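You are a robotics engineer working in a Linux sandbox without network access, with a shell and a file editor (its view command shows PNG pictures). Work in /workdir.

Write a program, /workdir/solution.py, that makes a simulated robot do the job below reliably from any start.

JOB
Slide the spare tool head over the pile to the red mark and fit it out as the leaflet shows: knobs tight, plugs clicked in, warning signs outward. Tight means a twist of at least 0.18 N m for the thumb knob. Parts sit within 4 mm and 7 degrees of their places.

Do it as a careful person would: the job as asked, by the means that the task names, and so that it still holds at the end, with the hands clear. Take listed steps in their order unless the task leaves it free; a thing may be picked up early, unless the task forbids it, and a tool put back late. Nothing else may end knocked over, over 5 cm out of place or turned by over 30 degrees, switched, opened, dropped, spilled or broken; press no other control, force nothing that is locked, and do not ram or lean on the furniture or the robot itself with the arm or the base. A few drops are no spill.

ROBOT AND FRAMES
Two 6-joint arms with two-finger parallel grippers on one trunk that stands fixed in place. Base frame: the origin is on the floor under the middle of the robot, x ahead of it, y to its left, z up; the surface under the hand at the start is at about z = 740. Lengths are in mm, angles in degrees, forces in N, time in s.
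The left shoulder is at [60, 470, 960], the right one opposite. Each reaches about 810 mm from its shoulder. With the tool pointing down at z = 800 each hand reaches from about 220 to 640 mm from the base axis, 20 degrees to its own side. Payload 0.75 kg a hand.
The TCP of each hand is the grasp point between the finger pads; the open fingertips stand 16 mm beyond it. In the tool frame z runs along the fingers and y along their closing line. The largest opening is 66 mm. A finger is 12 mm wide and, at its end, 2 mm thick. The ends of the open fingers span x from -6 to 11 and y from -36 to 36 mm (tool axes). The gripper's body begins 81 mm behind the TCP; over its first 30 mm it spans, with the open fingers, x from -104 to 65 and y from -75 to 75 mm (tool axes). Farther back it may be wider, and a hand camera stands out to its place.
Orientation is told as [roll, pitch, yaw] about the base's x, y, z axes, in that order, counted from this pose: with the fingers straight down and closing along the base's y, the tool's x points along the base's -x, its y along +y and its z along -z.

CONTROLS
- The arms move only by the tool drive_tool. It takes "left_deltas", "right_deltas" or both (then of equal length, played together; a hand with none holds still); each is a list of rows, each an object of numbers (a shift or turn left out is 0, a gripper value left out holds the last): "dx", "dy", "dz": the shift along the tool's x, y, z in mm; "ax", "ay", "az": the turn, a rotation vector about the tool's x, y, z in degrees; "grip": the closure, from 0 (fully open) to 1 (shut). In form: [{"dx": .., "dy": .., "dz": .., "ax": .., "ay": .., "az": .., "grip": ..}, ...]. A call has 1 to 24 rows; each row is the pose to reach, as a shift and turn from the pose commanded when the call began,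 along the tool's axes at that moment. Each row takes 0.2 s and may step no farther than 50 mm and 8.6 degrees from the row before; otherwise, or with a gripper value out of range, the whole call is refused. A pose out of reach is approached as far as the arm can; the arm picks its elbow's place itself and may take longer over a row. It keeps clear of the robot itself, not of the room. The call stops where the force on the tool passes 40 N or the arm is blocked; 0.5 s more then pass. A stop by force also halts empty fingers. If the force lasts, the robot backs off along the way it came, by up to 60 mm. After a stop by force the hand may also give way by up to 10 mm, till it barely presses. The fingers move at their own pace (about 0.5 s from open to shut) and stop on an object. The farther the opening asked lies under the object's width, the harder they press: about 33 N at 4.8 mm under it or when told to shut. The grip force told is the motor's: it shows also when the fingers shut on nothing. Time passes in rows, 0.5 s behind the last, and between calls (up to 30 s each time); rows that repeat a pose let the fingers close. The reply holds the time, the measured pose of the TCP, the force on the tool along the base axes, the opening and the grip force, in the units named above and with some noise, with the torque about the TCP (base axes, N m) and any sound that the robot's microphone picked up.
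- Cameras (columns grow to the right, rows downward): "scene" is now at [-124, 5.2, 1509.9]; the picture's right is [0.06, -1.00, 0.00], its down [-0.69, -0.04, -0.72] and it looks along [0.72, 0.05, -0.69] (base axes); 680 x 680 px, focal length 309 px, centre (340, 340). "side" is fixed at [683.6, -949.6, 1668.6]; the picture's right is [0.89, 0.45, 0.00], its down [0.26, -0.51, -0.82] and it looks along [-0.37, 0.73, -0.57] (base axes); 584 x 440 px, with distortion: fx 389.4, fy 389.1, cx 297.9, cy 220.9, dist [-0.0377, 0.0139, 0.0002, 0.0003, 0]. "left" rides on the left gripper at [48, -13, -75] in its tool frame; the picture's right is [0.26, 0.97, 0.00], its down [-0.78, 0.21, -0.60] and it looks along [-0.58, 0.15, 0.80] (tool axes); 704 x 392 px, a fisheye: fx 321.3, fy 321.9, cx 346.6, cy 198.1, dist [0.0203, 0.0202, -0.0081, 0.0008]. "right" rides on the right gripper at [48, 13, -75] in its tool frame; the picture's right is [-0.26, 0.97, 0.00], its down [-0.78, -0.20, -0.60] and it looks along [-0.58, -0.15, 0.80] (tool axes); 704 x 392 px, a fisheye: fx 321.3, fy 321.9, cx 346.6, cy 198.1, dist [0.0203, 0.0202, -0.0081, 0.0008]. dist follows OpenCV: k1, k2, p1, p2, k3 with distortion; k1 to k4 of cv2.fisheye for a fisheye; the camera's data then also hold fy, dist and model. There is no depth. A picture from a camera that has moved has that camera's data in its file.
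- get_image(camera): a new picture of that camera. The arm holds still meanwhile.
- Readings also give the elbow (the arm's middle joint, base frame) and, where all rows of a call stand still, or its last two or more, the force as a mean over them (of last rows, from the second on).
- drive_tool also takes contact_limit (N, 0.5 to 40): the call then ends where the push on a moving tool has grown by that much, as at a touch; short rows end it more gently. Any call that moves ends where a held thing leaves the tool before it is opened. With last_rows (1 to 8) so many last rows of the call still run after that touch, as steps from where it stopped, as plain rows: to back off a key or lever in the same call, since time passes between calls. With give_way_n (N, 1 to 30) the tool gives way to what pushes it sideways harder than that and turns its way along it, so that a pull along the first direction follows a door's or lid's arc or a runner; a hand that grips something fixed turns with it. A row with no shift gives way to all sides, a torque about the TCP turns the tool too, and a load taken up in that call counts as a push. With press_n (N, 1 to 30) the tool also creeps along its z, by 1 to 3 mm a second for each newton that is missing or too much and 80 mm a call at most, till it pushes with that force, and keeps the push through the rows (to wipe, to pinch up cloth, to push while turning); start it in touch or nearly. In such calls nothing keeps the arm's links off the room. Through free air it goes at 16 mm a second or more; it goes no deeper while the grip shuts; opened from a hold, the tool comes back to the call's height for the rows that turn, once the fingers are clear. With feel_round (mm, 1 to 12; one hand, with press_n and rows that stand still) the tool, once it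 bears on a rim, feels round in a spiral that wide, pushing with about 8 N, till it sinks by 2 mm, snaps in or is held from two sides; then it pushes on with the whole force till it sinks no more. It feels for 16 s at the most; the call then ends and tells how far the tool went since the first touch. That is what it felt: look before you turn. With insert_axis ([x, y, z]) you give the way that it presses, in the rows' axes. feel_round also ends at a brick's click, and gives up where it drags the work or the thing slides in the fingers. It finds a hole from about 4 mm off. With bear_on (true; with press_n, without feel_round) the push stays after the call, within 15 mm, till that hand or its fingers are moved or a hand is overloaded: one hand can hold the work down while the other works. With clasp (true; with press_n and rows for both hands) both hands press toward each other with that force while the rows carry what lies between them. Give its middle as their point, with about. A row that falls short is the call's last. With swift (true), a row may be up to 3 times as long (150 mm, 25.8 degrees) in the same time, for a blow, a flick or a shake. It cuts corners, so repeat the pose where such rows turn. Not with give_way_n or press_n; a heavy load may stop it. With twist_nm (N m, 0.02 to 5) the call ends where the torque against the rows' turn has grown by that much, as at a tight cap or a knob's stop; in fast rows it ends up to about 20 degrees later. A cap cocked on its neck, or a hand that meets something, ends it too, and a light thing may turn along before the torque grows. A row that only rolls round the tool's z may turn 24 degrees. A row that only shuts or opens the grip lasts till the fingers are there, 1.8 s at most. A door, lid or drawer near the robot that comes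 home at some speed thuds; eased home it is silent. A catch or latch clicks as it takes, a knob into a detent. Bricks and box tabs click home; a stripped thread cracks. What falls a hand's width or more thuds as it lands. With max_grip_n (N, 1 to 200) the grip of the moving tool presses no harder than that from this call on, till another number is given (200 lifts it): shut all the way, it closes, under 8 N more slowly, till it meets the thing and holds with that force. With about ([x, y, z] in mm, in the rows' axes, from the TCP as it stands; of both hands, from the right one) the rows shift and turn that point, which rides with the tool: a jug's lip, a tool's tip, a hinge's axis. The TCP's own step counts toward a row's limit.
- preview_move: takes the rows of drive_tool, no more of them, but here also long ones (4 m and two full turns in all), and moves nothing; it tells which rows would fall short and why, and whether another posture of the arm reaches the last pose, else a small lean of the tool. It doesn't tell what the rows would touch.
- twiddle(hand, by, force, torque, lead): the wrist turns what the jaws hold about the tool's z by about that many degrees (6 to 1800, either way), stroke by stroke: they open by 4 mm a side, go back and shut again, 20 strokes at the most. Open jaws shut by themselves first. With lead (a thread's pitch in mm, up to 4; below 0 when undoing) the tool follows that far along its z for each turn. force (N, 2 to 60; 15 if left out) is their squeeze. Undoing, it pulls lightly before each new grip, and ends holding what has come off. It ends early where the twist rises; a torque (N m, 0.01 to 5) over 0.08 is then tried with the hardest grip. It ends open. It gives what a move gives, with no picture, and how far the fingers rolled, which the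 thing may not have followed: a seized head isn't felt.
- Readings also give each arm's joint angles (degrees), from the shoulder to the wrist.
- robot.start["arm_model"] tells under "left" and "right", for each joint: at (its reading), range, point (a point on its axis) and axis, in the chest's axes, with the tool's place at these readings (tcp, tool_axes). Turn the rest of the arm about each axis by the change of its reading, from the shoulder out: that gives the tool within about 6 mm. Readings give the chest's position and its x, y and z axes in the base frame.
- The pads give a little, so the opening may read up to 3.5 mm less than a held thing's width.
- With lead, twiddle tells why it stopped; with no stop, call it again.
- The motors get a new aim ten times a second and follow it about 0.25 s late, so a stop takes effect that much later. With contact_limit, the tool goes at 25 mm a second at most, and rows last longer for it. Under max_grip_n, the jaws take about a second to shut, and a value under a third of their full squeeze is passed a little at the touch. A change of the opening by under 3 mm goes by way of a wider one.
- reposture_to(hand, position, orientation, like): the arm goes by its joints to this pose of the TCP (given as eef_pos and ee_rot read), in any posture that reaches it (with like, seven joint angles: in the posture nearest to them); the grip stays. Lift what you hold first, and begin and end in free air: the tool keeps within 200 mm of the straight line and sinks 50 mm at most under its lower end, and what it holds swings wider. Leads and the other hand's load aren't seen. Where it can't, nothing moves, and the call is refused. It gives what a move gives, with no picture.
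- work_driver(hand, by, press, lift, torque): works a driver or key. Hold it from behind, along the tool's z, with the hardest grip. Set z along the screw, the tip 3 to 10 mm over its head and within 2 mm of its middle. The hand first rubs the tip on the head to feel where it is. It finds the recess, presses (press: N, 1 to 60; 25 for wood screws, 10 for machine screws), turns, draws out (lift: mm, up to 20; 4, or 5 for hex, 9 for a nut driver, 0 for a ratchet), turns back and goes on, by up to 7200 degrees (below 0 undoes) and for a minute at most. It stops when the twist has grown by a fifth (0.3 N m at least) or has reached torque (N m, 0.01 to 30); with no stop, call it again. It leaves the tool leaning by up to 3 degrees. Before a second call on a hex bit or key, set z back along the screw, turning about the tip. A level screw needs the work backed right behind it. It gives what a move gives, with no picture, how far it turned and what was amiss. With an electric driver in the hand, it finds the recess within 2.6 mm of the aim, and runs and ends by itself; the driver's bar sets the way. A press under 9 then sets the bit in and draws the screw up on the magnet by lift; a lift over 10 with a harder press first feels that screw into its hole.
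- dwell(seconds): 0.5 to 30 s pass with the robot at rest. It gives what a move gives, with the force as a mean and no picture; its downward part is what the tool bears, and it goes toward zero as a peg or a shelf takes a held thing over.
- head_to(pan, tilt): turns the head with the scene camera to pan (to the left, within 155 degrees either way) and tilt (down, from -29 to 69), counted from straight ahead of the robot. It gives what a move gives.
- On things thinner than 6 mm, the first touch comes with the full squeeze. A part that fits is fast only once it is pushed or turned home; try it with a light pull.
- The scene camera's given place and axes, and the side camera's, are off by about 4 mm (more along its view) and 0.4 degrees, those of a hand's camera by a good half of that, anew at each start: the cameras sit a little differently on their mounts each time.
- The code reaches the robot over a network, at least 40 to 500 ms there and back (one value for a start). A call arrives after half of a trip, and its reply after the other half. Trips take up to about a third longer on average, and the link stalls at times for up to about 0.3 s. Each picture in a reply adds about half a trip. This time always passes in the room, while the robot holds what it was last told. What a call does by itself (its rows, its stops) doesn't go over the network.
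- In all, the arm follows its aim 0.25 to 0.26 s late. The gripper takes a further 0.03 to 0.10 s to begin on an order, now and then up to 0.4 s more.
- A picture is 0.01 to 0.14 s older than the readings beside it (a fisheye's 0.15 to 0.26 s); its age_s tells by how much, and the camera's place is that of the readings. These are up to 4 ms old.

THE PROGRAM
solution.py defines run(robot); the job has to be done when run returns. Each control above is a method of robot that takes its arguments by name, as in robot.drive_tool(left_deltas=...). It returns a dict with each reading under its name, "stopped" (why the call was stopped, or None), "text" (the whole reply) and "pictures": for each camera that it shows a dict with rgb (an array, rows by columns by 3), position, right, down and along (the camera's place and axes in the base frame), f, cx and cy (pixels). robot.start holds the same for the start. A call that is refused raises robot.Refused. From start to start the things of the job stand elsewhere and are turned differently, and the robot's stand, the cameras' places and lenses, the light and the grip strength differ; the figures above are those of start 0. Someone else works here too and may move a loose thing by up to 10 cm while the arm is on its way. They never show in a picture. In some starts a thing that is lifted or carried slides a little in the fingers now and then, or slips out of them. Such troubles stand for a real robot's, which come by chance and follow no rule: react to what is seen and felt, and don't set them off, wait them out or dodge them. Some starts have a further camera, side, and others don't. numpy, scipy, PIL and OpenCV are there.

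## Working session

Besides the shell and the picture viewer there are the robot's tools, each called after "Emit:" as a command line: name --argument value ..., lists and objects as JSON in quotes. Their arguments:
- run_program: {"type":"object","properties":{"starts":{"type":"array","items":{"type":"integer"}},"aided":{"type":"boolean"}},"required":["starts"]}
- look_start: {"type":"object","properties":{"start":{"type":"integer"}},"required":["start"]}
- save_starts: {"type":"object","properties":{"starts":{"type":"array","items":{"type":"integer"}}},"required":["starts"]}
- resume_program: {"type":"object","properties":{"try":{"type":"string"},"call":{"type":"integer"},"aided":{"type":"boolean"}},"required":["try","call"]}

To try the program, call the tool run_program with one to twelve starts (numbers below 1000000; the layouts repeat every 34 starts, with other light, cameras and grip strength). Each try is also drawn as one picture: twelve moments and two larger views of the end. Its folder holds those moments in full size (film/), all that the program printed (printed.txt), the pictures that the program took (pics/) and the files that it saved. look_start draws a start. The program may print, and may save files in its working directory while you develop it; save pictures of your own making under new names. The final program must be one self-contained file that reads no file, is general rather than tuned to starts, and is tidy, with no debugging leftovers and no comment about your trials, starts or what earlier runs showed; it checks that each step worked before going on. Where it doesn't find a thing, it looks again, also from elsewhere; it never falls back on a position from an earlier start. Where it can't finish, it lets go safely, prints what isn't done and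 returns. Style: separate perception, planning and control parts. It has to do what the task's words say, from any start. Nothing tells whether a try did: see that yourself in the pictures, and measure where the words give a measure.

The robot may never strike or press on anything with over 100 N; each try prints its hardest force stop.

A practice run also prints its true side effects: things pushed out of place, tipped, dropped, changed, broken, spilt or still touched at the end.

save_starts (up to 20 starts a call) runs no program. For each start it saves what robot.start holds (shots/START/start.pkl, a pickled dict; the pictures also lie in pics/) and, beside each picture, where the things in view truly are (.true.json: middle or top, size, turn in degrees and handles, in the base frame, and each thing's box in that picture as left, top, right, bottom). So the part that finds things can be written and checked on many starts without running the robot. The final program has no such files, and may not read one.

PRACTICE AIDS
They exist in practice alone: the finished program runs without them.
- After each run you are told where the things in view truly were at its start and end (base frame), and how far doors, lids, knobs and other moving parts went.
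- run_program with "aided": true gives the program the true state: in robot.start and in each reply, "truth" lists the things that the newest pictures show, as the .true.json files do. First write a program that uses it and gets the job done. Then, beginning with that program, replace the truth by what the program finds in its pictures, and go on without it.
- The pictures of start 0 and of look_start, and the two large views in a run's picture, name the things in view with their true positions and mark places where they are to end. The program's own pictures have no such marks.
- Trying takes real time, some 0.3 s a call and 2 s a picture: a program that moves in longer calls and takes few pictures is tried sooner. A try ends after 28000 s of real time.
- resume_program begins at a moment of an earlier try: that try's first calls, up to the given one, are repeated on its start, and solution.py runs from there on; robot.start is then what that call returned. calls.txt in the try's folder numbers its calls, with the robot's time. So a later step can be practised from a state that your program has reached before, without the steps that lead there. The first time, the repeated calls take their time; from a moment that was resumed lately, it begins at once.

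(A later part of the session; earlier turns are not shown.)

```bash
cd /workdir && cat runs/016_start10/printed.txt | head -150
```

```text
left [0.73, 0.66, 0.7, 0.67, 0.68, 0.68] [-0.01  0.13 -0.3   0.37 -1.54  1.82] [ 0.91 -0.67 -1.2  -0.16 -0.03 -0.4 ] [0.03 0.03 0.06 0.02 0.   0.  ]
right [0.72, None, None, None, None, None] [ 0.08  0.   -0.02 -5.43 -0.24 -0.64] [ 0.99  0.62 -3.64  0.11 -0.32  0.06] [0.   0.1  0.08 0.02 0.01 0.05]
handle width 23.7
[  0.1 -18.8  -0.1] [-21.4, 20.3, 0.4] []
[  0.1 -39.3  -0.1] [-20.0, 20.9, -0.9] []
[  0.2 -41.5  -0.1] [-23.2, 24.5, -0.8] []
[  0.1 -44.6   0. ] [-22.8, 23.2, -1.1] []
slid None
== sheet separator 0 right lean 10 call t 57.5
 pre [0. 0. 0. 0. 0. 0.] 0.0 0
 grasp miss [ -51.9   56.8    8.5  -72.3   33.5 -109.7] [-0.1 -0.  -0.9  0.   0.3 -0. ] width 0.0 24 25.4
   held [ 0.  0. -0.  0.  0. -0.] 0.0 0 [1.9 1.1 1.9 2.4 4.5 2.7] cam (0.54, '[30.7 39.7 35.2]') w 0.0
   hover [-0.  0. -0. -0. -0. -0.] 0.0 0 [1.9 0.9 1.9 2.3 4.7 2.4] cam None w 0.0
   near [ 0. -0.  0.  0. -0. -0.] 0.0 0 [1.2 1.6 2.  4.2 3.4 2. ] cam (0.6, '[4.  2.5 2.7]') w 0.0
 tilt [-241.4 -284.1  -50.7  -21.3   17.8  -24.9]
 settle False [-309.8 -282.2  -54.1] 5.3
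  down to 10.799999999999997 [-319.5 -289.2  -37.3] [10.0, 13.2, -2.6] 0.0 ['stops so far: 2, the hardest at 40 N', 'stopped in row 5 (right hand): the force on the tool passed its limit at 40 N (the readings are from after the stop); the commanded pose is now the measured one']
  down to 7 [-331.4 -302.9  -44.2] [0.3, 1.4, 0.5] 0.0 ['stops so far: 3, the hardest at 40 N', 'stopped in row 7 (right hand): the force on the tool passed its limit at 40 N (the readings are from after the stop); the commanded pose is now the measured one']
   in [-0. -0. -0.  0.  0. -0.] 0.0 0 [1.3 1.6 2.  4.1 3.5 2. ] cam None w 0.0
 after [ 0.2  0.4 13.8  0.5 -0.4 -0.1] 0.11 ['stops so far: 3, the hardest at 40 N']
== sheet separator 1 left lean 40 call t 85.7
 pre [-0.5 -4.8 -0.6  0.2  0.2  0.4] 0.71 169
 grasp miss [ 0.3  0.2 -0.6  0.5  0.5  1. ] [-7.6 -3.8  2.   0.2 -0.3 -0.9] width 23.4 24 33.7
   held [-3.2  0.8 -3.   1.5  7.4  1.5] 0.25 162 [0.3 0.8 0.4 0.4 0.6 1.5] cam (0.53, '[3.1 4.8 3.8]') w 23.4
   hover [-2.2  1.2  3.6 -2.6 -0.9 -3. ] 0.35 167 [0.2 0.5 0.3 0.4 0.5 1.4] cam (0.48, '[3.6 5.1 4.5]') w 23.4
   near [-0.3  0.1 -2.5 -0.1 -3.  -0.4] 0.29 181 [0.5 0.2 0.1 0.3 0.3 1.5] cam None w 23.4
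 tilt [-0.5 -4.6  7.2 -1.6 -0.2 -0. ]
 settle False [-0.7 -1.8  2.9] 8.2
  down to 10.799999999999997 [-0.5 -1.8 19.4] [-1.6, -2.5, 4.1] 23.4 ['stops so far: 4, the hardest at 40 N']
  down to 7 [-0.1 -2.1 16.1] [-5.7, -0.2, 11.9] 23.4 ['stops so far: 4, the hardest at 40 N']
   in [-0.9 -0.1  5.4 -0.9  8.8 -0. ] 0.32 114 [0.7 0.3 0.2 0.5 0.6 1.7] cam None w 23.4
 after [ -0.   -0.2 -10.6  -0.3  -0.    0.3] 0.38 ['stops so far: 4, the hardest at 40 N']
== thumb knob 0 right lean 0 call t 135.6
 pre [0. 0. 0. 0. 0. 0.] 0.0 0
 grasp miss [-193.3 -121.9   28.    38.4    8.8 -168.5] [-0.6 -0.2 -0.1 -0.1  0.1  0. ] width 0.0 29.4 25.9
   held [ 0. -0. -0. -0.  0.  0.] 0.0 0 [1.7 1.2 2.  3.3 4.2 2. ] cam None w 0.0
   hover [ 0. -0.  0. -0. -0.  0.] 0.0 0 [1.8 1.  2.  2.9 4.5 2. ] cam None w 0.0
   near [ 0.  0.  0. -0.  0. -0.] 0.0 0 [1.8 1.  2.  2.9 4.6 2. ] cam (0.48, '[13.7  7.8 17.2]') w 0.0
 tilt [-403.3 -465.    27.6   -8.6  -12.7  159.9]
 settle False [ -14.3 -249.    47.8] 1.9
  down to 7.799999999999997 [ -16.1 -249.1   63.5] [10.2, 4.0, 2.9] 0.0 ["right hand out of reach, approached as far as the arm can: row 1 (row 1: the arm would meet the robot's body; short by 40.0 mm and 0.0 degrees)", 'stops so far: 4, the hardest at 40 N']
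  down to 0.0 [ -16.5 -248.8   62.4] [7.4, 2.5, 3.0] 0.0 ['right hand out of reach, approached as far as the arm can: row 1 (row 1: joint 4 at its end (1 is at the shoulder); short by 35.0 mm and 0.0 degrees)', 'stops so far: 4, the hardest at 40 N']
   in [-0.  0. -0. -0.  0.  0.] 0.0 0 [1.8 1.  2.  2.9 4.6 2. ] cam (0.83, '[13.6  8.8 21.9]') w 0.0
[ -16.8 -249.1   61.6] ['stops so far: 4, the hardest at 40 N', 'fingers rolled: 0.0', 'strokes: 0', 'stopped: the jaws are shut, and hold nothing']
[ -17.  -249.5   60.8] ['stops so far: 4, the hardest at 40 N', 'fingers rolled: 0.0', 'strokes: 0', 'stopped: the jaws are shut, and hold nothing']
[ -17.  -249.6   60.6] ['stops so far: 4, the hardest at 40 N', 'fingers rolled: 0.0', 'strokes: 0', 'stopped: the jaws are shut, and hold nothing']
 after [0. 0. 0. 0. 0. 0.] 0.0 ['stops so far: 4, the hardest at 40 N']
== lifting sucker 0 right lean 30 call t 239.3
 pre [0. 0. 0. 0. 0. 0.] 0.0 0
 grasp miss [-391.8 -628.9  473.5  -99.9  137.1   -8.4] [1.1 0.3 0.1 0.  0.  0. ] width 0.0 16.6 25.5
   held [ 0.  0.  0.  0. -0.  0.] 0.0 0 [1.8 1.2 1.9 2.8 4.3 2.6] cam None w 0.0
   hover [ 0.  0.  0. -0.  0.  0.] 0.0 0 [1.8 1.2 1.9 2.8 4.3 2.5] cam None w 0.0
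   near [ 0.  0. -0. -0. -0.  0.] 0.0 0 [1.8 1.1 1.9 2.8 4.4 2.5] cam None w 0.0
 tilt [-717.5  281.9 -103.3    0.3    0.2  -46.4]
 settle False [-142.5  191.9 -100.1] 1.5
  down to 40 [-142.1  191.6  -51.1] [-2.1, -0.6, 1.6] 0.0 ['right hand out of reach, approached as far as the arm can: row 1 (row 1: joint 1, 4 at its end (1 is at the shoulder); short by 47.0 mm and 0.0 degrees)', 'stops so far: 4, the hardest at 40 N']
  down to 22.5 [-143.6  191.1  -53. ] [0.5, 0.4, 5.6] 0.0 ['right hand out of reach, approached as far as the arm can: row 1 (row 1: joint 1, 4 at its end (1 is at the shoulder); short by 46.0 mm and 0.0 degrees)', 'stops so far: 4, the hardest at 40 N']
  down to 0.0 [-144.9  191.1  -54.1] [-2.0, 0.0, 7.9] 0.0 ['right hand out of reach, approached as far as the arm can: row 1 (row 1: joint 1, 4 at its end (1 is at the shoulder); short by 49.0 mm and 0.0 degrees)', 'stops so far: 4, the hardest at 40 N']
   in [-0.  0. -0.  0.  0.  0.] 0.0 0 [1.8 1.2 1.9 2.8 4.4 2.5] cam None w 0.0
 after [0. 0. 0. 0. 0. 0.] 0.0 ['stops so far: 4, the hardest at 40 N']
== lifting sucker 1 left lean 20 call t 191.2
 pre [ 0.2  1.1 -0.1 -0.2  0.2  0. ] 0.48 170
 grasp miss [-0.1  0.2 -0.5 -1.9 -0.5  0. ] [ 0.1  1.6  0.4  0.3  0.  -0.2] width 15.6 16.6 32.6
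   held [-0.7  0.8 -0.3  0.7 -0.4 -0. ] 0.39 149 [0.3 0.2 0.3 0.2 0.3 2. ] cam (0.67, '[5.3 5.3 7.8]') w 15.6
   hover [-2.7  0.6  3.5  0.4  2.9 -0.7] 0.37 152 [0.3 0.3 0.3 0.3 0.3 2. ] cam None w 15.6
   near [-0.  -0.  -0.  -0.1  0.2  0.1] 0.32 149 [0.3 0.3 0.3 0.3 0.3 1.9] cam None w 15.6
 tilt [ 0.8 -1.9  9.3 -1.3 -0.3  0. ]
 settle False [0.9 0.6 0.3] 8.2
  down to 40 [-0.2  0.3 44. ] [17.0, -16.9, 3.7] 15.6 ['stops so far: 4, the hardest at 40 N']
  down to 22.5 [ 4.7 -5.3 43.8] [11.8, -10.1, 12.5] 15.6 ['stops so far: 4, the hardest at 40 N']
  down to 0.0 [ 11.8 -14.   44.7] [9.7, -11.9, 33.4] 15.6 ['stops so far: 4, the hardest at 40 N']
   in [-2.2  0.1 -1.4  0.5 12.2 -0.4] 0.37 147 [0.3 0.3 0.2 0.3 0.3 1.9] cam None w 15.6
 after [0. 0. 0. 0. 0. 0.] 0.0 ['stops so far: 4, the hardest at 40 N']
== forwarding sucker 1 left lean 10 call t 310.5
 pre [-0.   1.7 -0.2  0.5  0.4 -0. ] 0.48 181
 grasp miss [-1.7  0.4 -0.8 -1.9  0.1  0.2] [-0.2  0.   0.8  0.2  0.  -0. ] width 21.6 22.6 33.1
   held [-0.1  0.3 -1.1  1.9  0.2 -0.6] 0.39 164 [0.3 0.1 0.5 0.2 0.3 2. ] cam None w 21.6
   hover [-2.8  0.8  4.3 -0.5 -3.3 -0.8] 0.41 153 [0.3 0.2 0.3 0.3 0.3 1.9] cam None w 21.6
   near [-0.3 -0.   0.7 -0.4  0.4  0. ] 0.43 151 [0.2 0.2 0.3 0.3 0.3 1.9] cam None w 21.6
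 tilt [ 0.6 -3.  11.6 -1.8 -0.7 -0.1]
 settle False [-1.1  2.6 -0.7] 8.2
  down to 39 [-1.2  1.7 40.5] [15.5, -14.2, 6.6] 21.6 ['stops so far: 4, the hardest at 40 N']
  down to 22.0 [ 1.6 -1.5 40.8] [11.4, -11.3, 16.8] 21.6 ['stops so far: 4, the hardest at 40 N']
  down to 0.0 [  4.1 -14.4  41.7] [-9.8, 8.4, -2.8] 21.6 ['stops so far: 5, the hardest at 40 N', 'stopped in row 10 (left hand): the force on the tool passed its limit at 40 N (the readings are from after the stop); the commanded pose is now the measured one']
   in [-1.3 -0.  -0.6  0.2  7.5  0. ] 0.43 145 [0.2 0.2 0.2 0.4 0.4 1.8] cam None w 21.6
 after [-0.1 -0.6 -9.4  0.2 -0.3  0. ] 0.09 ['stops so far: 5, the hardest at 40 N']
== forwarding sucker 0 left lean 40 call t 362.5
 pre [-1.   1.9  0.7 -0.4  0.1 -0. ] 0.49 136
 grasp miss [ 0.5 -0.1 -0.1 -1.  -0.2  0.2] [-0.6 -0.4  1.5  0.2 -0.1 -0.2] width 21.6 22.6 32.7
   held [-2.7 -0.3 -1.8  0.6  0.7 -0.3] 0.43 200 [0.1 0.3 0.2 0.3 0.2 2. ] cam None w 21.6
   hover [-2.5  0.3  5.4  0.2  4.6 -0.6] 0.39 195 [0.2 0.3 0.1 0.3 0.3 1.9] cam None w 21.6
   near [ 0.  -0.  -0.   0.1 -0.  -0. ] 0.34 195 [0.2 0.3 0.1 0.3 0.3 1.9] cam None w 21.6
 tilt [ 3.5 -0.3 12.8 -0.6 -0.8  0.3]
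 settle False [ 0.   1.2 -0.7] 8.4
  down to 39 [ 1.  -2.  46.7] [14.0, -15.4, 4.4] 21.6 ['stops so far: 5, the hardest at 40 N']
  down to 22.0 [ 3.4 -5.7 46.6] [8.9, -9.7, 11.1] 21.6 ['stops so far: 5, the hardest at 40 N']
  down to 0.0 [  7.3 -11.8  46.4] [8.6, -10.7, 26.9] 21.6 ['stops so far: 5, the hardest at 40 N']
   in [-1.6 -0.2 -0.3  0.3 11.3 -0.1] 0.29 160 [0.3 0.3 0.1 0.4 0.4 1.8] cam None w 21.6
 after [0. 0. 0. 0. 0. 0.] 0.0 ['stops so far: 5, the hardest at 40 N']
== vacuum valve 0 right lean 20 call t 266.9
 pre [0. 0. 0. 0. 0. 0.] 0.0 0
 grasp miss [-385.6 -458.7  501.3  -94.4  129.3  -13.9] [ 0.  -0.   0.  -0.  -0.1 -0. ] width 0.0 23.6 25.9
   held [ 0.  0.  0.  0. -0.  0.] 0.0 0 [1.9 1.1 1.9 2.6 4.5 2.4] cam None w 0.0
   hover [ 0. -0. -0. -0.  0.  0.] 0.0 0 [1.9 1.1 1.9 2.6 4.5 2.4] cam None w 0.0
   near [0. 0. 0. 0. 0. 0.] 0.0 0 [1.9 1.  1.9 2.6 4.5 2.4] cam None w 0.0
 tilt [-483.9  161.6 -114.5    0.     0.1  -30.3]
 settle False [-202.5   29.4 -115.2] 1.5
  down to 15 [-174.8   26.1 -119.7] [-3.5, -1.6, 6.9] 0.0 ['right hand out of reach, approached as far as the arm can: row 1 (row 1: joint 1, 4 at its end (1 is at the shoulder); short by 12.0 mm and 0.0 degrees)', 'stops so far: 5, the hardest at 40 N']
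  down to 0.0 [-173.4   25.7 -120.8] [-4.7, -1.4, 8.2] 0.0 ['right hand out of reach, approached as far as the arm can: row 1 (row 1: joint 1, 4 at its end (1 is at the shoulder); short by 47.0 mm and 0.0 degrees)', 'stops so far: 5, the hardest at 40 N']
  press 8 [-159.1   23.7 -114.4] [-3.8, -1.9, 6.0] ['right hand out of reach, approached as far as the arm can: row 1 (row 1: joint 1, 4 at its end (1 is at the shoulder); short by 5.0 mm and 4.0 degrees)', 'stops so far: 5, the hardest at 40 N']
  press 15 [-155.2   25.8 -110. ] [-4.5, 0.4, 5.2] ['right hand out of reach, approached as far as the arm can: row 1 (row 1: joint 1, 4 at its end (1 is at the shoulder); short by 7.0 mm and 5.0 degrees)', 'stops so far: 5, the hardest at 40 N']
  press 22 [-141.4   22.2 -102.5] [-5.2, -0.2, 7.6] ['right hand out of reach, approached as far as the arm can: row 1 (row 1: joint 1, 4 at its end (1 is at the shoulder); short by 7.0 mm and 3.0 degrees)', 'stops so far: 5, the hardest at 40 N']
   in [-0. -0. -0.  0. -0. -0.] 0.0 0 [1.9 0.9 1.9 2.4 4.7 2.3] cam None w 0.0
 after [0. 0. 0. 0. 0. 0.] 0.0 ['stops so far: 5, the hardest at 40 N']
== blower nozzle 0 left lean 20 call t 415.8
 pre [-0.  -0.1 -0.2 -0.5  0.  -0. ] 0.67 122
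 grasp miss [ 0.3  0.3  0.1 -1.5 -1.7  0.2] [-0.1  0.1 -0.2  0.  -0.  -0. ] width 14.6 15.6 32.9
   held [-1.1  0.6  0.8  0.1 -0.1 -0.1] 0.61 103 [0.4 0.3 0.4 0.3 0.4 2. ] cam (0.47, '[2.7 3.3 4. ]') w 14.3
   hover [ 1.3 -0.4 -2.5 -0.  -1.9  0.1] 0.62 106 [0.3 0.3 0.3 0.4 0.4 2. ] cam None w 14.3
   near [-0.1  0.   0.2  0.1  0.4 -0. ] 0.6 107 [0.4 0.3 0.4 0.4 0.5 2. ] cam None w 14.3
 tilt [ 2.8 -1.2 17.5 -1.2 -1.   0.2]
 settle False [ 4.3 -2.9 13.8] 8.9
  down to 17.4 [ 2.  -0.5 23.5] [8.9, -10.8, 2.9] 14.3 ['stops so far: 5, the hardest at 40 N']
  down to 0.0 [ 5.2 -5.  22.2] [12.0, -14.7, 15.1] 14.6 ['stops so far: 5, the hardest at 40 N']
  press 8 [ 4.9 -4.9 22.3] [0.3, -1.8, 3.7] ['stops so far: 5, the hardest at 40 N']
  press 15 [ 3.5 -2.7 22.4] [-6.4, 8.3, 6.5] ['stops so far: 5, the hardest at 40 N']
  press 22 [ 1.7  0.  21. ] [5.2, -6.6, 15.7] ['stops so far: 5, the hardest at 40 N']
   in [-0.3 -0.1 -2.7 -0.6 -1.9  0.2] 0.57 102 [0.3 0.3 0.3 0.5 0.6 2. ] cam None w 14.6
 after [-0.8 -1.4 -0.9 -1.7  1.3 -0.1] 0.16 ['stops so far: 5, the hardest at 40 N']
== blower nozzle 1 left lean 10 call t 494.6
 pre [-0.7 -0.8  0.1 -0.2 -0.  -0. ] 0.65 115
 grasp miss [-0.2  0.4 -0.3 -1.2 -1.4 -0.1] [-0.1  0.2 -0.2  0.   0.   0. ] width 14.6 15.6 33.6
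   held [-0.4  0.3  0.7  0.5 -0.1 -0.2] 0.62 101 [0.3 0.2 0.5 0.3 0.4 2. ] cam None w 14.6
   hover [ 0.7 -0.1 -1.2 -0.7 -0.4  0.2] 0.66 96 [0.4 0.2 0.4 0.2 0.4 2. ] cam None w 14.3
   near [-0.1 -0.1  0.3 -0.2  0.   0. ] 0.65 99 [0.4 0.1 0.4 0.2 0.4 2. ] cam None w 14.6
 tilt [ 1.  -0.2 12.9 -0.6 -0.7  0.1]
 settle True [-0.3 -0.1 -0.7] 8.6
  down to 17.4 [ 1.  -0.1 22. ] [12.9, -18.3, 7.3] 14.6 ['stops so far: 5, the hardest at 40 N']
  down to 0.0 [ 6.6 -3.8 20.8] [10.6, -12.2, 15.5] 14.6 ['stops so far: 5, the hardest at 40 N']
  press 8 [ 6.2 -3.4 21. ] [-5.9, 8.0, 1.4] ['stops so far: 5, the hardest at 40 N']
  press 15 [ 5.9 -3.1 20.9] [7.1, -10.1, 11.1] ['stops so far: 5, the hardest at 40 N']
  press 22 [ 5.  -1.9 20.8] [-5.1, 6.5, 10.5] ['stops so far: 5, the hardest at 40 N']
   in [-0.6 -0.1 -1.8  0.2 10.1 -0.1] 0.61 101 [0.4 0.1 0.4 0.4 0.6 2. ] cam None w 14.6
 after [-0.1 -0.1 14.6 -0.3  0.1  0. ] 0.04 ['stops so far: 5, the hardest at 40 N']
== sucker guard 0 right lean 20 call t 446.1
 pre [0. 0. 0. 0. 0. 0.] 0.0 0
 grasp miss [-589.7 -134.4  464.2 -117.5  109.2  -21.9] [ 1.   0.   0.8 -0.1  0.3  0.1] width 0.0 4 25.9
   held [-0. -0. -0.  0. -0. -0.] 0.0 0 [1.9 0.8 2.  2.4 4.7 2.2] cam None w 0.0
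   hover [ 0. -0.  0.  0.  0.  0.] 0.0 0 [1.9 0.8 2.  2.4 4.7 2.2] cam None w 0.0
   near [-0. -0.  0. -0. -0. -0.] 0.0 0 [1.9 0.8 2.  2.3 4.7 2.2] cam None w 0.0
```

```bash
cd /workdir && cat src/00_head.py src/10_geometry.py src/15_linkage.py src/20_models.py
```

```text
"""Slide the spare tool head to the red mark and fit it out as its leaflet shows.

Lengths are in mm and angles in degrees. Poses are 4 x 4 matrices. The file has
five parts: geometry, models, perception, planning and control; run() is last.
"""
import copy
import itertools

import cv2
import numpy as np
from scipy.spatial import ConvexHull
from scipy.spatial.transform import Rotation


# =============================================================================
# Geometry
# =============================================================================

UP = np.array([0.0, 0.0, 1.0])


def vec(*values):
    return np.array(values, float)


def unit(v):
    return v / (np.linalg.norm(v, axis=-1, keepdims=True) + 1e-12)


def norm(v):
    return float(np.linalg.norm(v))


def wrap(angle, period=360.0):
    return (angle + period / 2) % period - period / 2


def turn(rotvec):
    """Rotation matrix of a rotation vector."""
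    return cv2.Rodrigues(np.radians(np.asarray(rotvec, float)))[0]


def turn_vector(matrix):
    return Rotation.from_matrix(matrix[:3, :3]).as_rotvec(degrees=True)


def rot_y(angle):
    return turn([0, angle, 0])


def rot_z(angle):
    return turn([0, 0, angle])


def pose(position=(0, 0, 0), rotation=None):
    matrix = np.eye(4)
    matrix[:3, 3] = position
    if rotation is not None:
        matrix[:3, :3] = rotation
    return matrix


def inverse(matrix):
    return pose(-matrix[:3, :3].T @ matrix[:3, 3], matrix[:3, :3].T)


def apply(matrix, points):
    return np.asarray(points, float) @ matrix[:3, :3].T + matrix[:3, 3]


def shifted(matrix, offset):
    return pose(offset) @ matrix


def nudged(matrix, twist, pivot):
    """The pose turned about a pivot by twist[3:], then shifted by twist[:3]."""
    rotation = turn(twist[3:])
    return pose(twist[:3] + pivot - rotation @ pivot, rotation) @ matrix


def twist_between(start, end):
    """Shift and turn, along the outer axes, that take one pose to another."""
    return np.r_[end[:3, 3] - start[:3, 3], turn_vector(end[:3, :3] @ start[:3, :3].T)]


def blend(start, end, share):
    return nudged(start, share * twist_between(start, end), start[:3, 3])


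def heading(v):
    return float(np.degrees(np.arctan2(v[1], v[0])))


def angle_between(a, b):
    return float(np.degrees(np.arccos(np.clip(unit(a) @ unit(b), -1, 1))))


def aligning(a, b):
    """The least rotation that takes direction a to direction b."""
    axis = np.cross(a, b)
    if norm(axis) < 1e-9:
        axis = np.cross(a, [0.6, 0.8, 0.0])
    return turn(unit(axis) * angle_between(a, b))


class Body:
    """A rigid thing: convex solids that hide and block, and the edges it shows.

    Every solid and edge carries the name of a colour of PALETTE.
    """

    def __init__(self, step):
        self.step = step            # spacing of the edge samples
        self.hulls = []             # (plane normals, plane offsets)
        self.drums = []             # upright cylinders: x, y, radius, z0, z1
        self.flanks = []            # cone flanks: x, y, r0, z0, r1, z1
        self.hull_corners, self.hull_colours, self.drum_colours = [], [], []
        self.points, self.tangents = np.zeros((0, 3)), np.zeros((0, 3))
        self.corners = np.zeros((0, 3))

    def _add_edge(self, points, tangents):
        self.points = np.vstack([self.points, points])
        self.tangents = np.vstack([self.tangents, tangents])

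    def _include(self, corners):
        self.corners = np.vstack([self.corners, corners])
        self.half = np.ptp(self.corners, axis=0) / 2
        self.middle, self.radius = self.corners.min(0) + self.half, norm(self.half)

    def lines(self, corners, closed=False):
        corners = np.array(corners, float)
        ends = np.roll(corners, -1, 0) if closed else corners[1:]
        for a, b in zip(corners, ends):
            count = max(1, round(norm(b - a) / self.step))
            share = (np.arange(count)[:, None] + 0.5) / count
            self._add_edge(a + share * (b - a), np.tile(unit(b - a), (count, 1)))
        return self

    def rectangle(self, xs, ys, z):
        return self.lines([(xs[i], ys[j], z) for i, j in ((0, 0), (1, 0), (1, 1), (0, 1))], True)

    def circle(self, x, y, z, radius):
        count = max(14, round(2 * np.pi * radius / min(self.step, 3.0)))
        a = np.arange(count) * 2 * np.pi / count
        self._add_edge(np.c_[x + radius * np.cos(a), y + radius * np.sin(a), z + 0 * a],
                       np.c_[-np.sin(a), np.cos(a), 0 * a])
        return self

    def hull(self, corners, colour):
        planes = np.unique(ConvexHull(corners).equations.round(6), axis=0)
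        self.hulls.append((planes[:, :3], -planes[:, 3]))
        self.hull_corners.append(corners)
        self.hull_colours.append(colour)
        self._include(corners)
        return self

    def box(self, xs, ys, zs, colour, edges=True):
        self.hull(np.array(list(itertools.product(xs, ys, zs)), float), colour)
        if edges:
            self.rectangle(xs, ys, zs[0]).rectangle(xs, ys, zs[1])
            for x, y in itertools.product(xs, ys):
                self.lines([(x, y, zs[0]), (x, y, zs[1])])
        return self

    def lathe(self, sections, x=0.0, y=0.0):
        """Turned sections (z0, z1, r0, r1, colour) about an upright axis."""
        for z0, z1, r0, r1, colour in sections:
            self.flanks.append((x, y, r0, z0, r1, z1))
            slices = 1 + int(abs(r1 - r0) / 1.6)
            zs, rs = np.linspace(z0, z1, slices + 1), np.linspace(r0, r1, slices + 1)
            for i in range(slices):
                self.drums.append((x, y, min(rs[i], rs[i + 1]), zs[i], zs[i + 1]))
                self.drum_colours.append(colour)
            rim = [(x + i * r, y + j * r, z) for r, z in ((r0, z0), (r1, z1))
                   for i, j in ((1, 0), (0, 1), (-1, 0), (0, -1))]
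            self._include(rim)
        for radius, z in {(s[2 + i], s[i]) for s in sections for i in (0, 1)}:
            self.circle(x, y, z, radius)
        return self

    def outline(self, eye):
        """Edge samples and their tangents, with the flanks' outlines as seen from eye."""
        points, tangents = [self.points], [self.tangents]
        for x, y, r0, z0, r1, z1 in self.flanks:
            count = round((z1 - z0) / self.step)
            away = vec(eye[0] - x, eye[1] - y)
            cosine = (r0 + (r1 - r0) * (eye[2] - z0) / (z1 - z0)) / (norm(away) + 1e-9)
            if count == 0 or abs(cosine) > 0.95:
                continue
            share = (np.arange(count)[:, None] + 0.5) / count
            for sign in (1, -1):
                a = np.arctan2(away[1], away[0]) + sign * np.arccos(cosine)
                low, high = (vec(x + r * np.cos(a), y + r * np.sin(a), z)
                             for r, z in ((r0, z0), (r1, z1)))
                points.append(low + share * (high - low))
                tangents.append(np.tile(unit(high - low), (count, 1)))
        return np.vstack(points), np.vstack(tangents)

    def entries(self, eye, rays, grow=0.0):
        """For each solid, the multiple of each ray at which it enters (inf: it misses)."""
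        found = []
        with np.errstate(divide="ignore", invalid="ignore"):
            for normals, offsets in self.hulls:
                rate = rays @ normals.T + 1e-12
                reach = (offsets + grow - normals @ eye) / rate
                near = np.where(rate < 0, reach, 0).max(1).clip(0)
                far = np.where(rate > 0, reach, np.inf).min(1)
                found.append(np.where(near < far, near, np.inf)[None])
            if self.drums:
                x, y, radius, z0, z1 = np.array(self.drums).T[:, :, None]
                dx, dy = eye[0] - x, eye[1] - y
                a = rays[:, 0] ** 2 + rays[:, 1] ** 2 + 1e-12
                b = dx * rays[:, 0] + dy * rays[:, 1]
                root = np.sqrt(b * b - a * (dx * dx + dy * dy - (radius + grow) ** 2))
                low, high = (z0 - grow - eye[2]) / rays[:, 2], (z1 + grow - eye[2]) / rays[:, 2]
                near = np.maximum((-b - root) / a, np.minimum(low, high)).clip(0)
                far = np.minimum((-b + root) / a, np.maximum(low, high))
                found.append(np.where(near < far, near, np.inf))
        return np.vstack(found)

    def hides(self, eye, points, grow):
        return self.entries(eye, points - eye, grow).min(0) < 1.0

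    def skin(self, spacing):
        """Points spread over the outer surface, with the solids' edges among them."""
        found = []
        for corners in self.hull_corners:
            for a, b, c in corners[ConvexHull(corners).simplices]:
                count = int(2 * max(norm(b - a), norm(c - a), norm(c - b)) / spacing) + 1
                i, j = np.triu_indices(count + 1)
                found.append(a + np.outer(i, b - a) / count + np.outer(count - j, c - a) / count)
        for x, y, radius, z0, z1 in self.drums:
            a, z = np.meshgrid(np.linspace(0, 2 * np.pi, 24), np.linspace(z0, z1, 12))
            found.append(np.c_[x + radius * np.cos(a.ravel()), y + radius * np.sin(a.ravel()), z.ravel()])
        points = np.vstack(found)
        points = points[self.distance(points) > -0.01]
        points = points[np.argsort(-np.linalg.norm(points - points.mean(0), axis=1))]
        return points[np.unique(np.floor(points / spacing), axis=0, return_index=True)[1]]

    def distance(self, points):
        """Distance from each point to the nearest solid (negative inside)."""
        least = np.full(len(points), np.inf)
        for normals, offsets in self.hulls:
            over = points @ normals.T - offsets
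            if len(offsets) == 6:
                gap = np.linalg.norm(over.clip(0), axis=1) + over.max(1).clip(None, 0)
            else:
                gap = over.max(1)
            least = np.minimum(least, gap)
        for x, y, radius, z0, z1 in self.drums:
            out = np.hypot(points[:, 0] - x, points[:, 1] - y) - radius
            off = np.maximum(z0 - points[:, 2], points[:, 2] - z1)
            gap = np.hypot(out.clip(0), off.clip(0)) + np.maximum(out, off).clip(None, 0)
            least = np.minimum(least, gap)
        return least



DOWNWARD = np.diag([-1.0, 1.0, -1.0])       # the tool's axes at roll, pitch and yaw 0


def leaning(azimuth, lean):
    """Tool axes with the fingers pointing down and, by lean, toward an azimuth."""
    return rot_z(azimuth) @ rot_y(-lean) @ DOWNWARD


class Linkage:
    """One arm's joints: waist, shoulder, elbow, forearm roll, wrist pitch, wrist roll."""

    UPPER, FORE, HAND = vec(60, 0, 300), 300.0, 199.7
    AXES = np.eye(3)[[2, 1, 1, 2, 1, 2]]
    FULL_STRETCH = 605.5    # from the shoulder to the wrist
    STRETCH = 602.0         # the most that is planned for

    def __init__(self, shoulder):
        self.shoulder = np.array(shoulder, float)

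    def frames(self, joints):
        """The frame of each joint, and last that of the tool."""
        links = [0 * UP, self.UPPER, 0 * UP, self.FORE * UP, 0 * UP, self.HAND * UP]
        chain = [pose(self.shoulder)]
        for axis, angle, link in zip(self.AXES, joints, links):
            chain.append(chain[-1] @ pose(rotation=turn(axis * angle)) @ pose(link))
        return chain

    def tool(self, joints):
        return self.frames(joints)[-1]

    def jacobian(self, joints):
        """Twist of the tool per degree of each joint."""
        *frames, tool = self.frames(joints)
        axes = np.array([f[:3, :3] @ axis for f, axis in zip(frames, self.AXES)])
        levers = tool[:3, 3] - np.array([f[:3, 3] for f in frames])
        return np.c_[np.radians(np.cross(axes, levers)), axes].T

    def wrist(self, tools):
        """The wrist's place as seen from the shoulder; takes stacks of poses too."""
        return tools[..., :3, 3] - self.HAND * tools[..., :3, 2] - self.shoulder

    def stretch(self, tools):
        return np.linalg.norm(self.wrist(tools), axis=-1)

    def joints(self, tools):
        """Joint angles, elbow up, for a pose or a stack of poses."""
        x, y, z = np.moveaxis(self.wrist(tools), -1, 0)
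        a, b, c = norm(self.UPPER), self.FORE, self.stretch(tools)
        crank = np.arctan2(self.UPPER[0], self.UPPER[2])
        waist = np.arctan2(y, x)
        rise = np.arccos(np.clip((a * a + c * c - b * b) / (2 * a * c), -1, 1))
        shoulder = np.arctan2(np.hypot(x, y), z) - rise - crank
        elbow = np.arccos(np.clip((c * c - a * a - b * b) / (2 * a * b), -1, 1)) + crank
        forearm = Rotation.from_euler("ZY", np.stack([waist, shoulder + elbow], -1)).as_matrix()
        m = np.swapaxes(forearm, -1, -2) @ tools[..., :3, :3]
        return np.degrees(np.stack([
            waist, shoulder, elbow, np.arctan2(m[..., 1, 2], m[..., 0, 2]),
            np.arccos(m[..., 2, 2].clip(-1, 1)), np.arctan2(m[..., 2, 1], -m[..., 2, 0])], -1))

    def strain(self, tools):
        """How awkward the poses are: 0 when easy, inf out of reach or near a joint's end."""
        _, _, elbow, roll, pitch, spin = np.abs(np.moveaxis(self.joints(tools), -1, 0))
        loads = np.array([(self.stretch(tools) - 572) / (self.STRETCH - 572), (elbow - 135) / 17,
                          (roll - 50) / 55, (32 - pitch) / 18, (pitch - 105) / 17, (spin - 110) / 58])
        return np.where(loads.max(0) <= 1, (loads.clip(0) ** 2).sum(0) + (roll + spin) / 200, np.inf)

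    def pulled_in(self, tool, spare):
        """The pose, drawn level toward the shoulder as far as the reach demands."""
        wrist = self.wrist(tool)
        room = np.sqrt((self.STRETCH - spare) ** 2 - wrist[2] ** 2)
        level = wrist * (1, 1, 0)
        return shifted(tool, -unit(level) * max(0.0, norm(level) - room))


# =============================================================================
# Models: the hand, the fixture and the parts
# =============================================================================

OPENING = 66.0
PINCH = vec(2.5, 0, 6)          # the middle of the pads, in the tool's frame


def make_finger():
    """The finger on the tool's +y side, at an opening of 0."""
    finger = Body(3.0)
    finger.hull(vec((7.7, 0.3, 15.6), (-2, 0.2, 15.2), (7.5, 1.2, 15.6), (-2, 1.2, 15.2),
                    (19, 5.8, -40), (19.2, 24.3, -40), (-27, 7, -52), (-23, 25, -42),
                    (19, 8, -60), (19, 26, -60), (-22, 8, -60), (-22, 26, -60)), "dark")
    finger.hull(vec(*[(x, y, z) for x, z in ((18, -39), (25, -45), (27.3, -51), (25, -57), (18, -61))
                      for y in (1.7 - 0.103 * z, 26.2)]), "dark")
    finger.box((-21, 19), (8, 26.2), (-82, -60), "dark", edges=False)
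    finger.lines([(19, 5.8, -39.7), (7.7, 0.3, 15.6), (-2, 0.2, 15.0), (-25.5, 6.7, -48.5)])
    finger.lines([(7.5, 1.1, 15.8), (19.2, 24.3, -40)])
    return finger


def make_palm():
    """The left gripper's body with its two cameras; the right one is its mirror image."""
    palm = Body(10.0)
    palm.hull(vec(*[(x, side * y, z) for x, y in ((21, 75), (-27, 75), (-37, 20))
                    for side in (1, -1) for z in (-101, -80)]), "dark")
    palm.hull(vec(*[(x, y, z) for x, z in ((20, -100), (42, -79), (55, -69), (65, -83), (52, -94))
                    for y in (-25, -4)]), "dark")
    palm.hull(vec(*[(x, y, z) for x, z in ((-30, -112), (-64, -117), (-103, -101), (-112, -123),
                                           (-70, -143), (-30, -130)) for y in (-22, 22)]), "dark")
    palm.box((-32, 20), (-22, 22), (-150, -101), "dark").box((-26, 26), (-27, 27), (-215, -150), "dark")
    return palm


FINGER = make_finger()
FINGER_SKIN = FINGER.skin(6.0)
PALM_SKINS = {"left": make_palm().skin(11.0)}
PALM_SKINS["right"] = PALM_SKINS["left"] * (1, -1, 1)


def fingers_at(tool, width):
    """Both fingers as (body, pose); the second one is the mirror image of the first."""
    return [(FINGER, tool @ pose((0, side * width / 2, 0), np.diag([1, side, 1]))) for side in (1, -1)]


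def finger_skins(width):
    return np.vstack([apply(where, FINGER_SKIN) for _, where in fingers_at(np.eye(4), width)])
```

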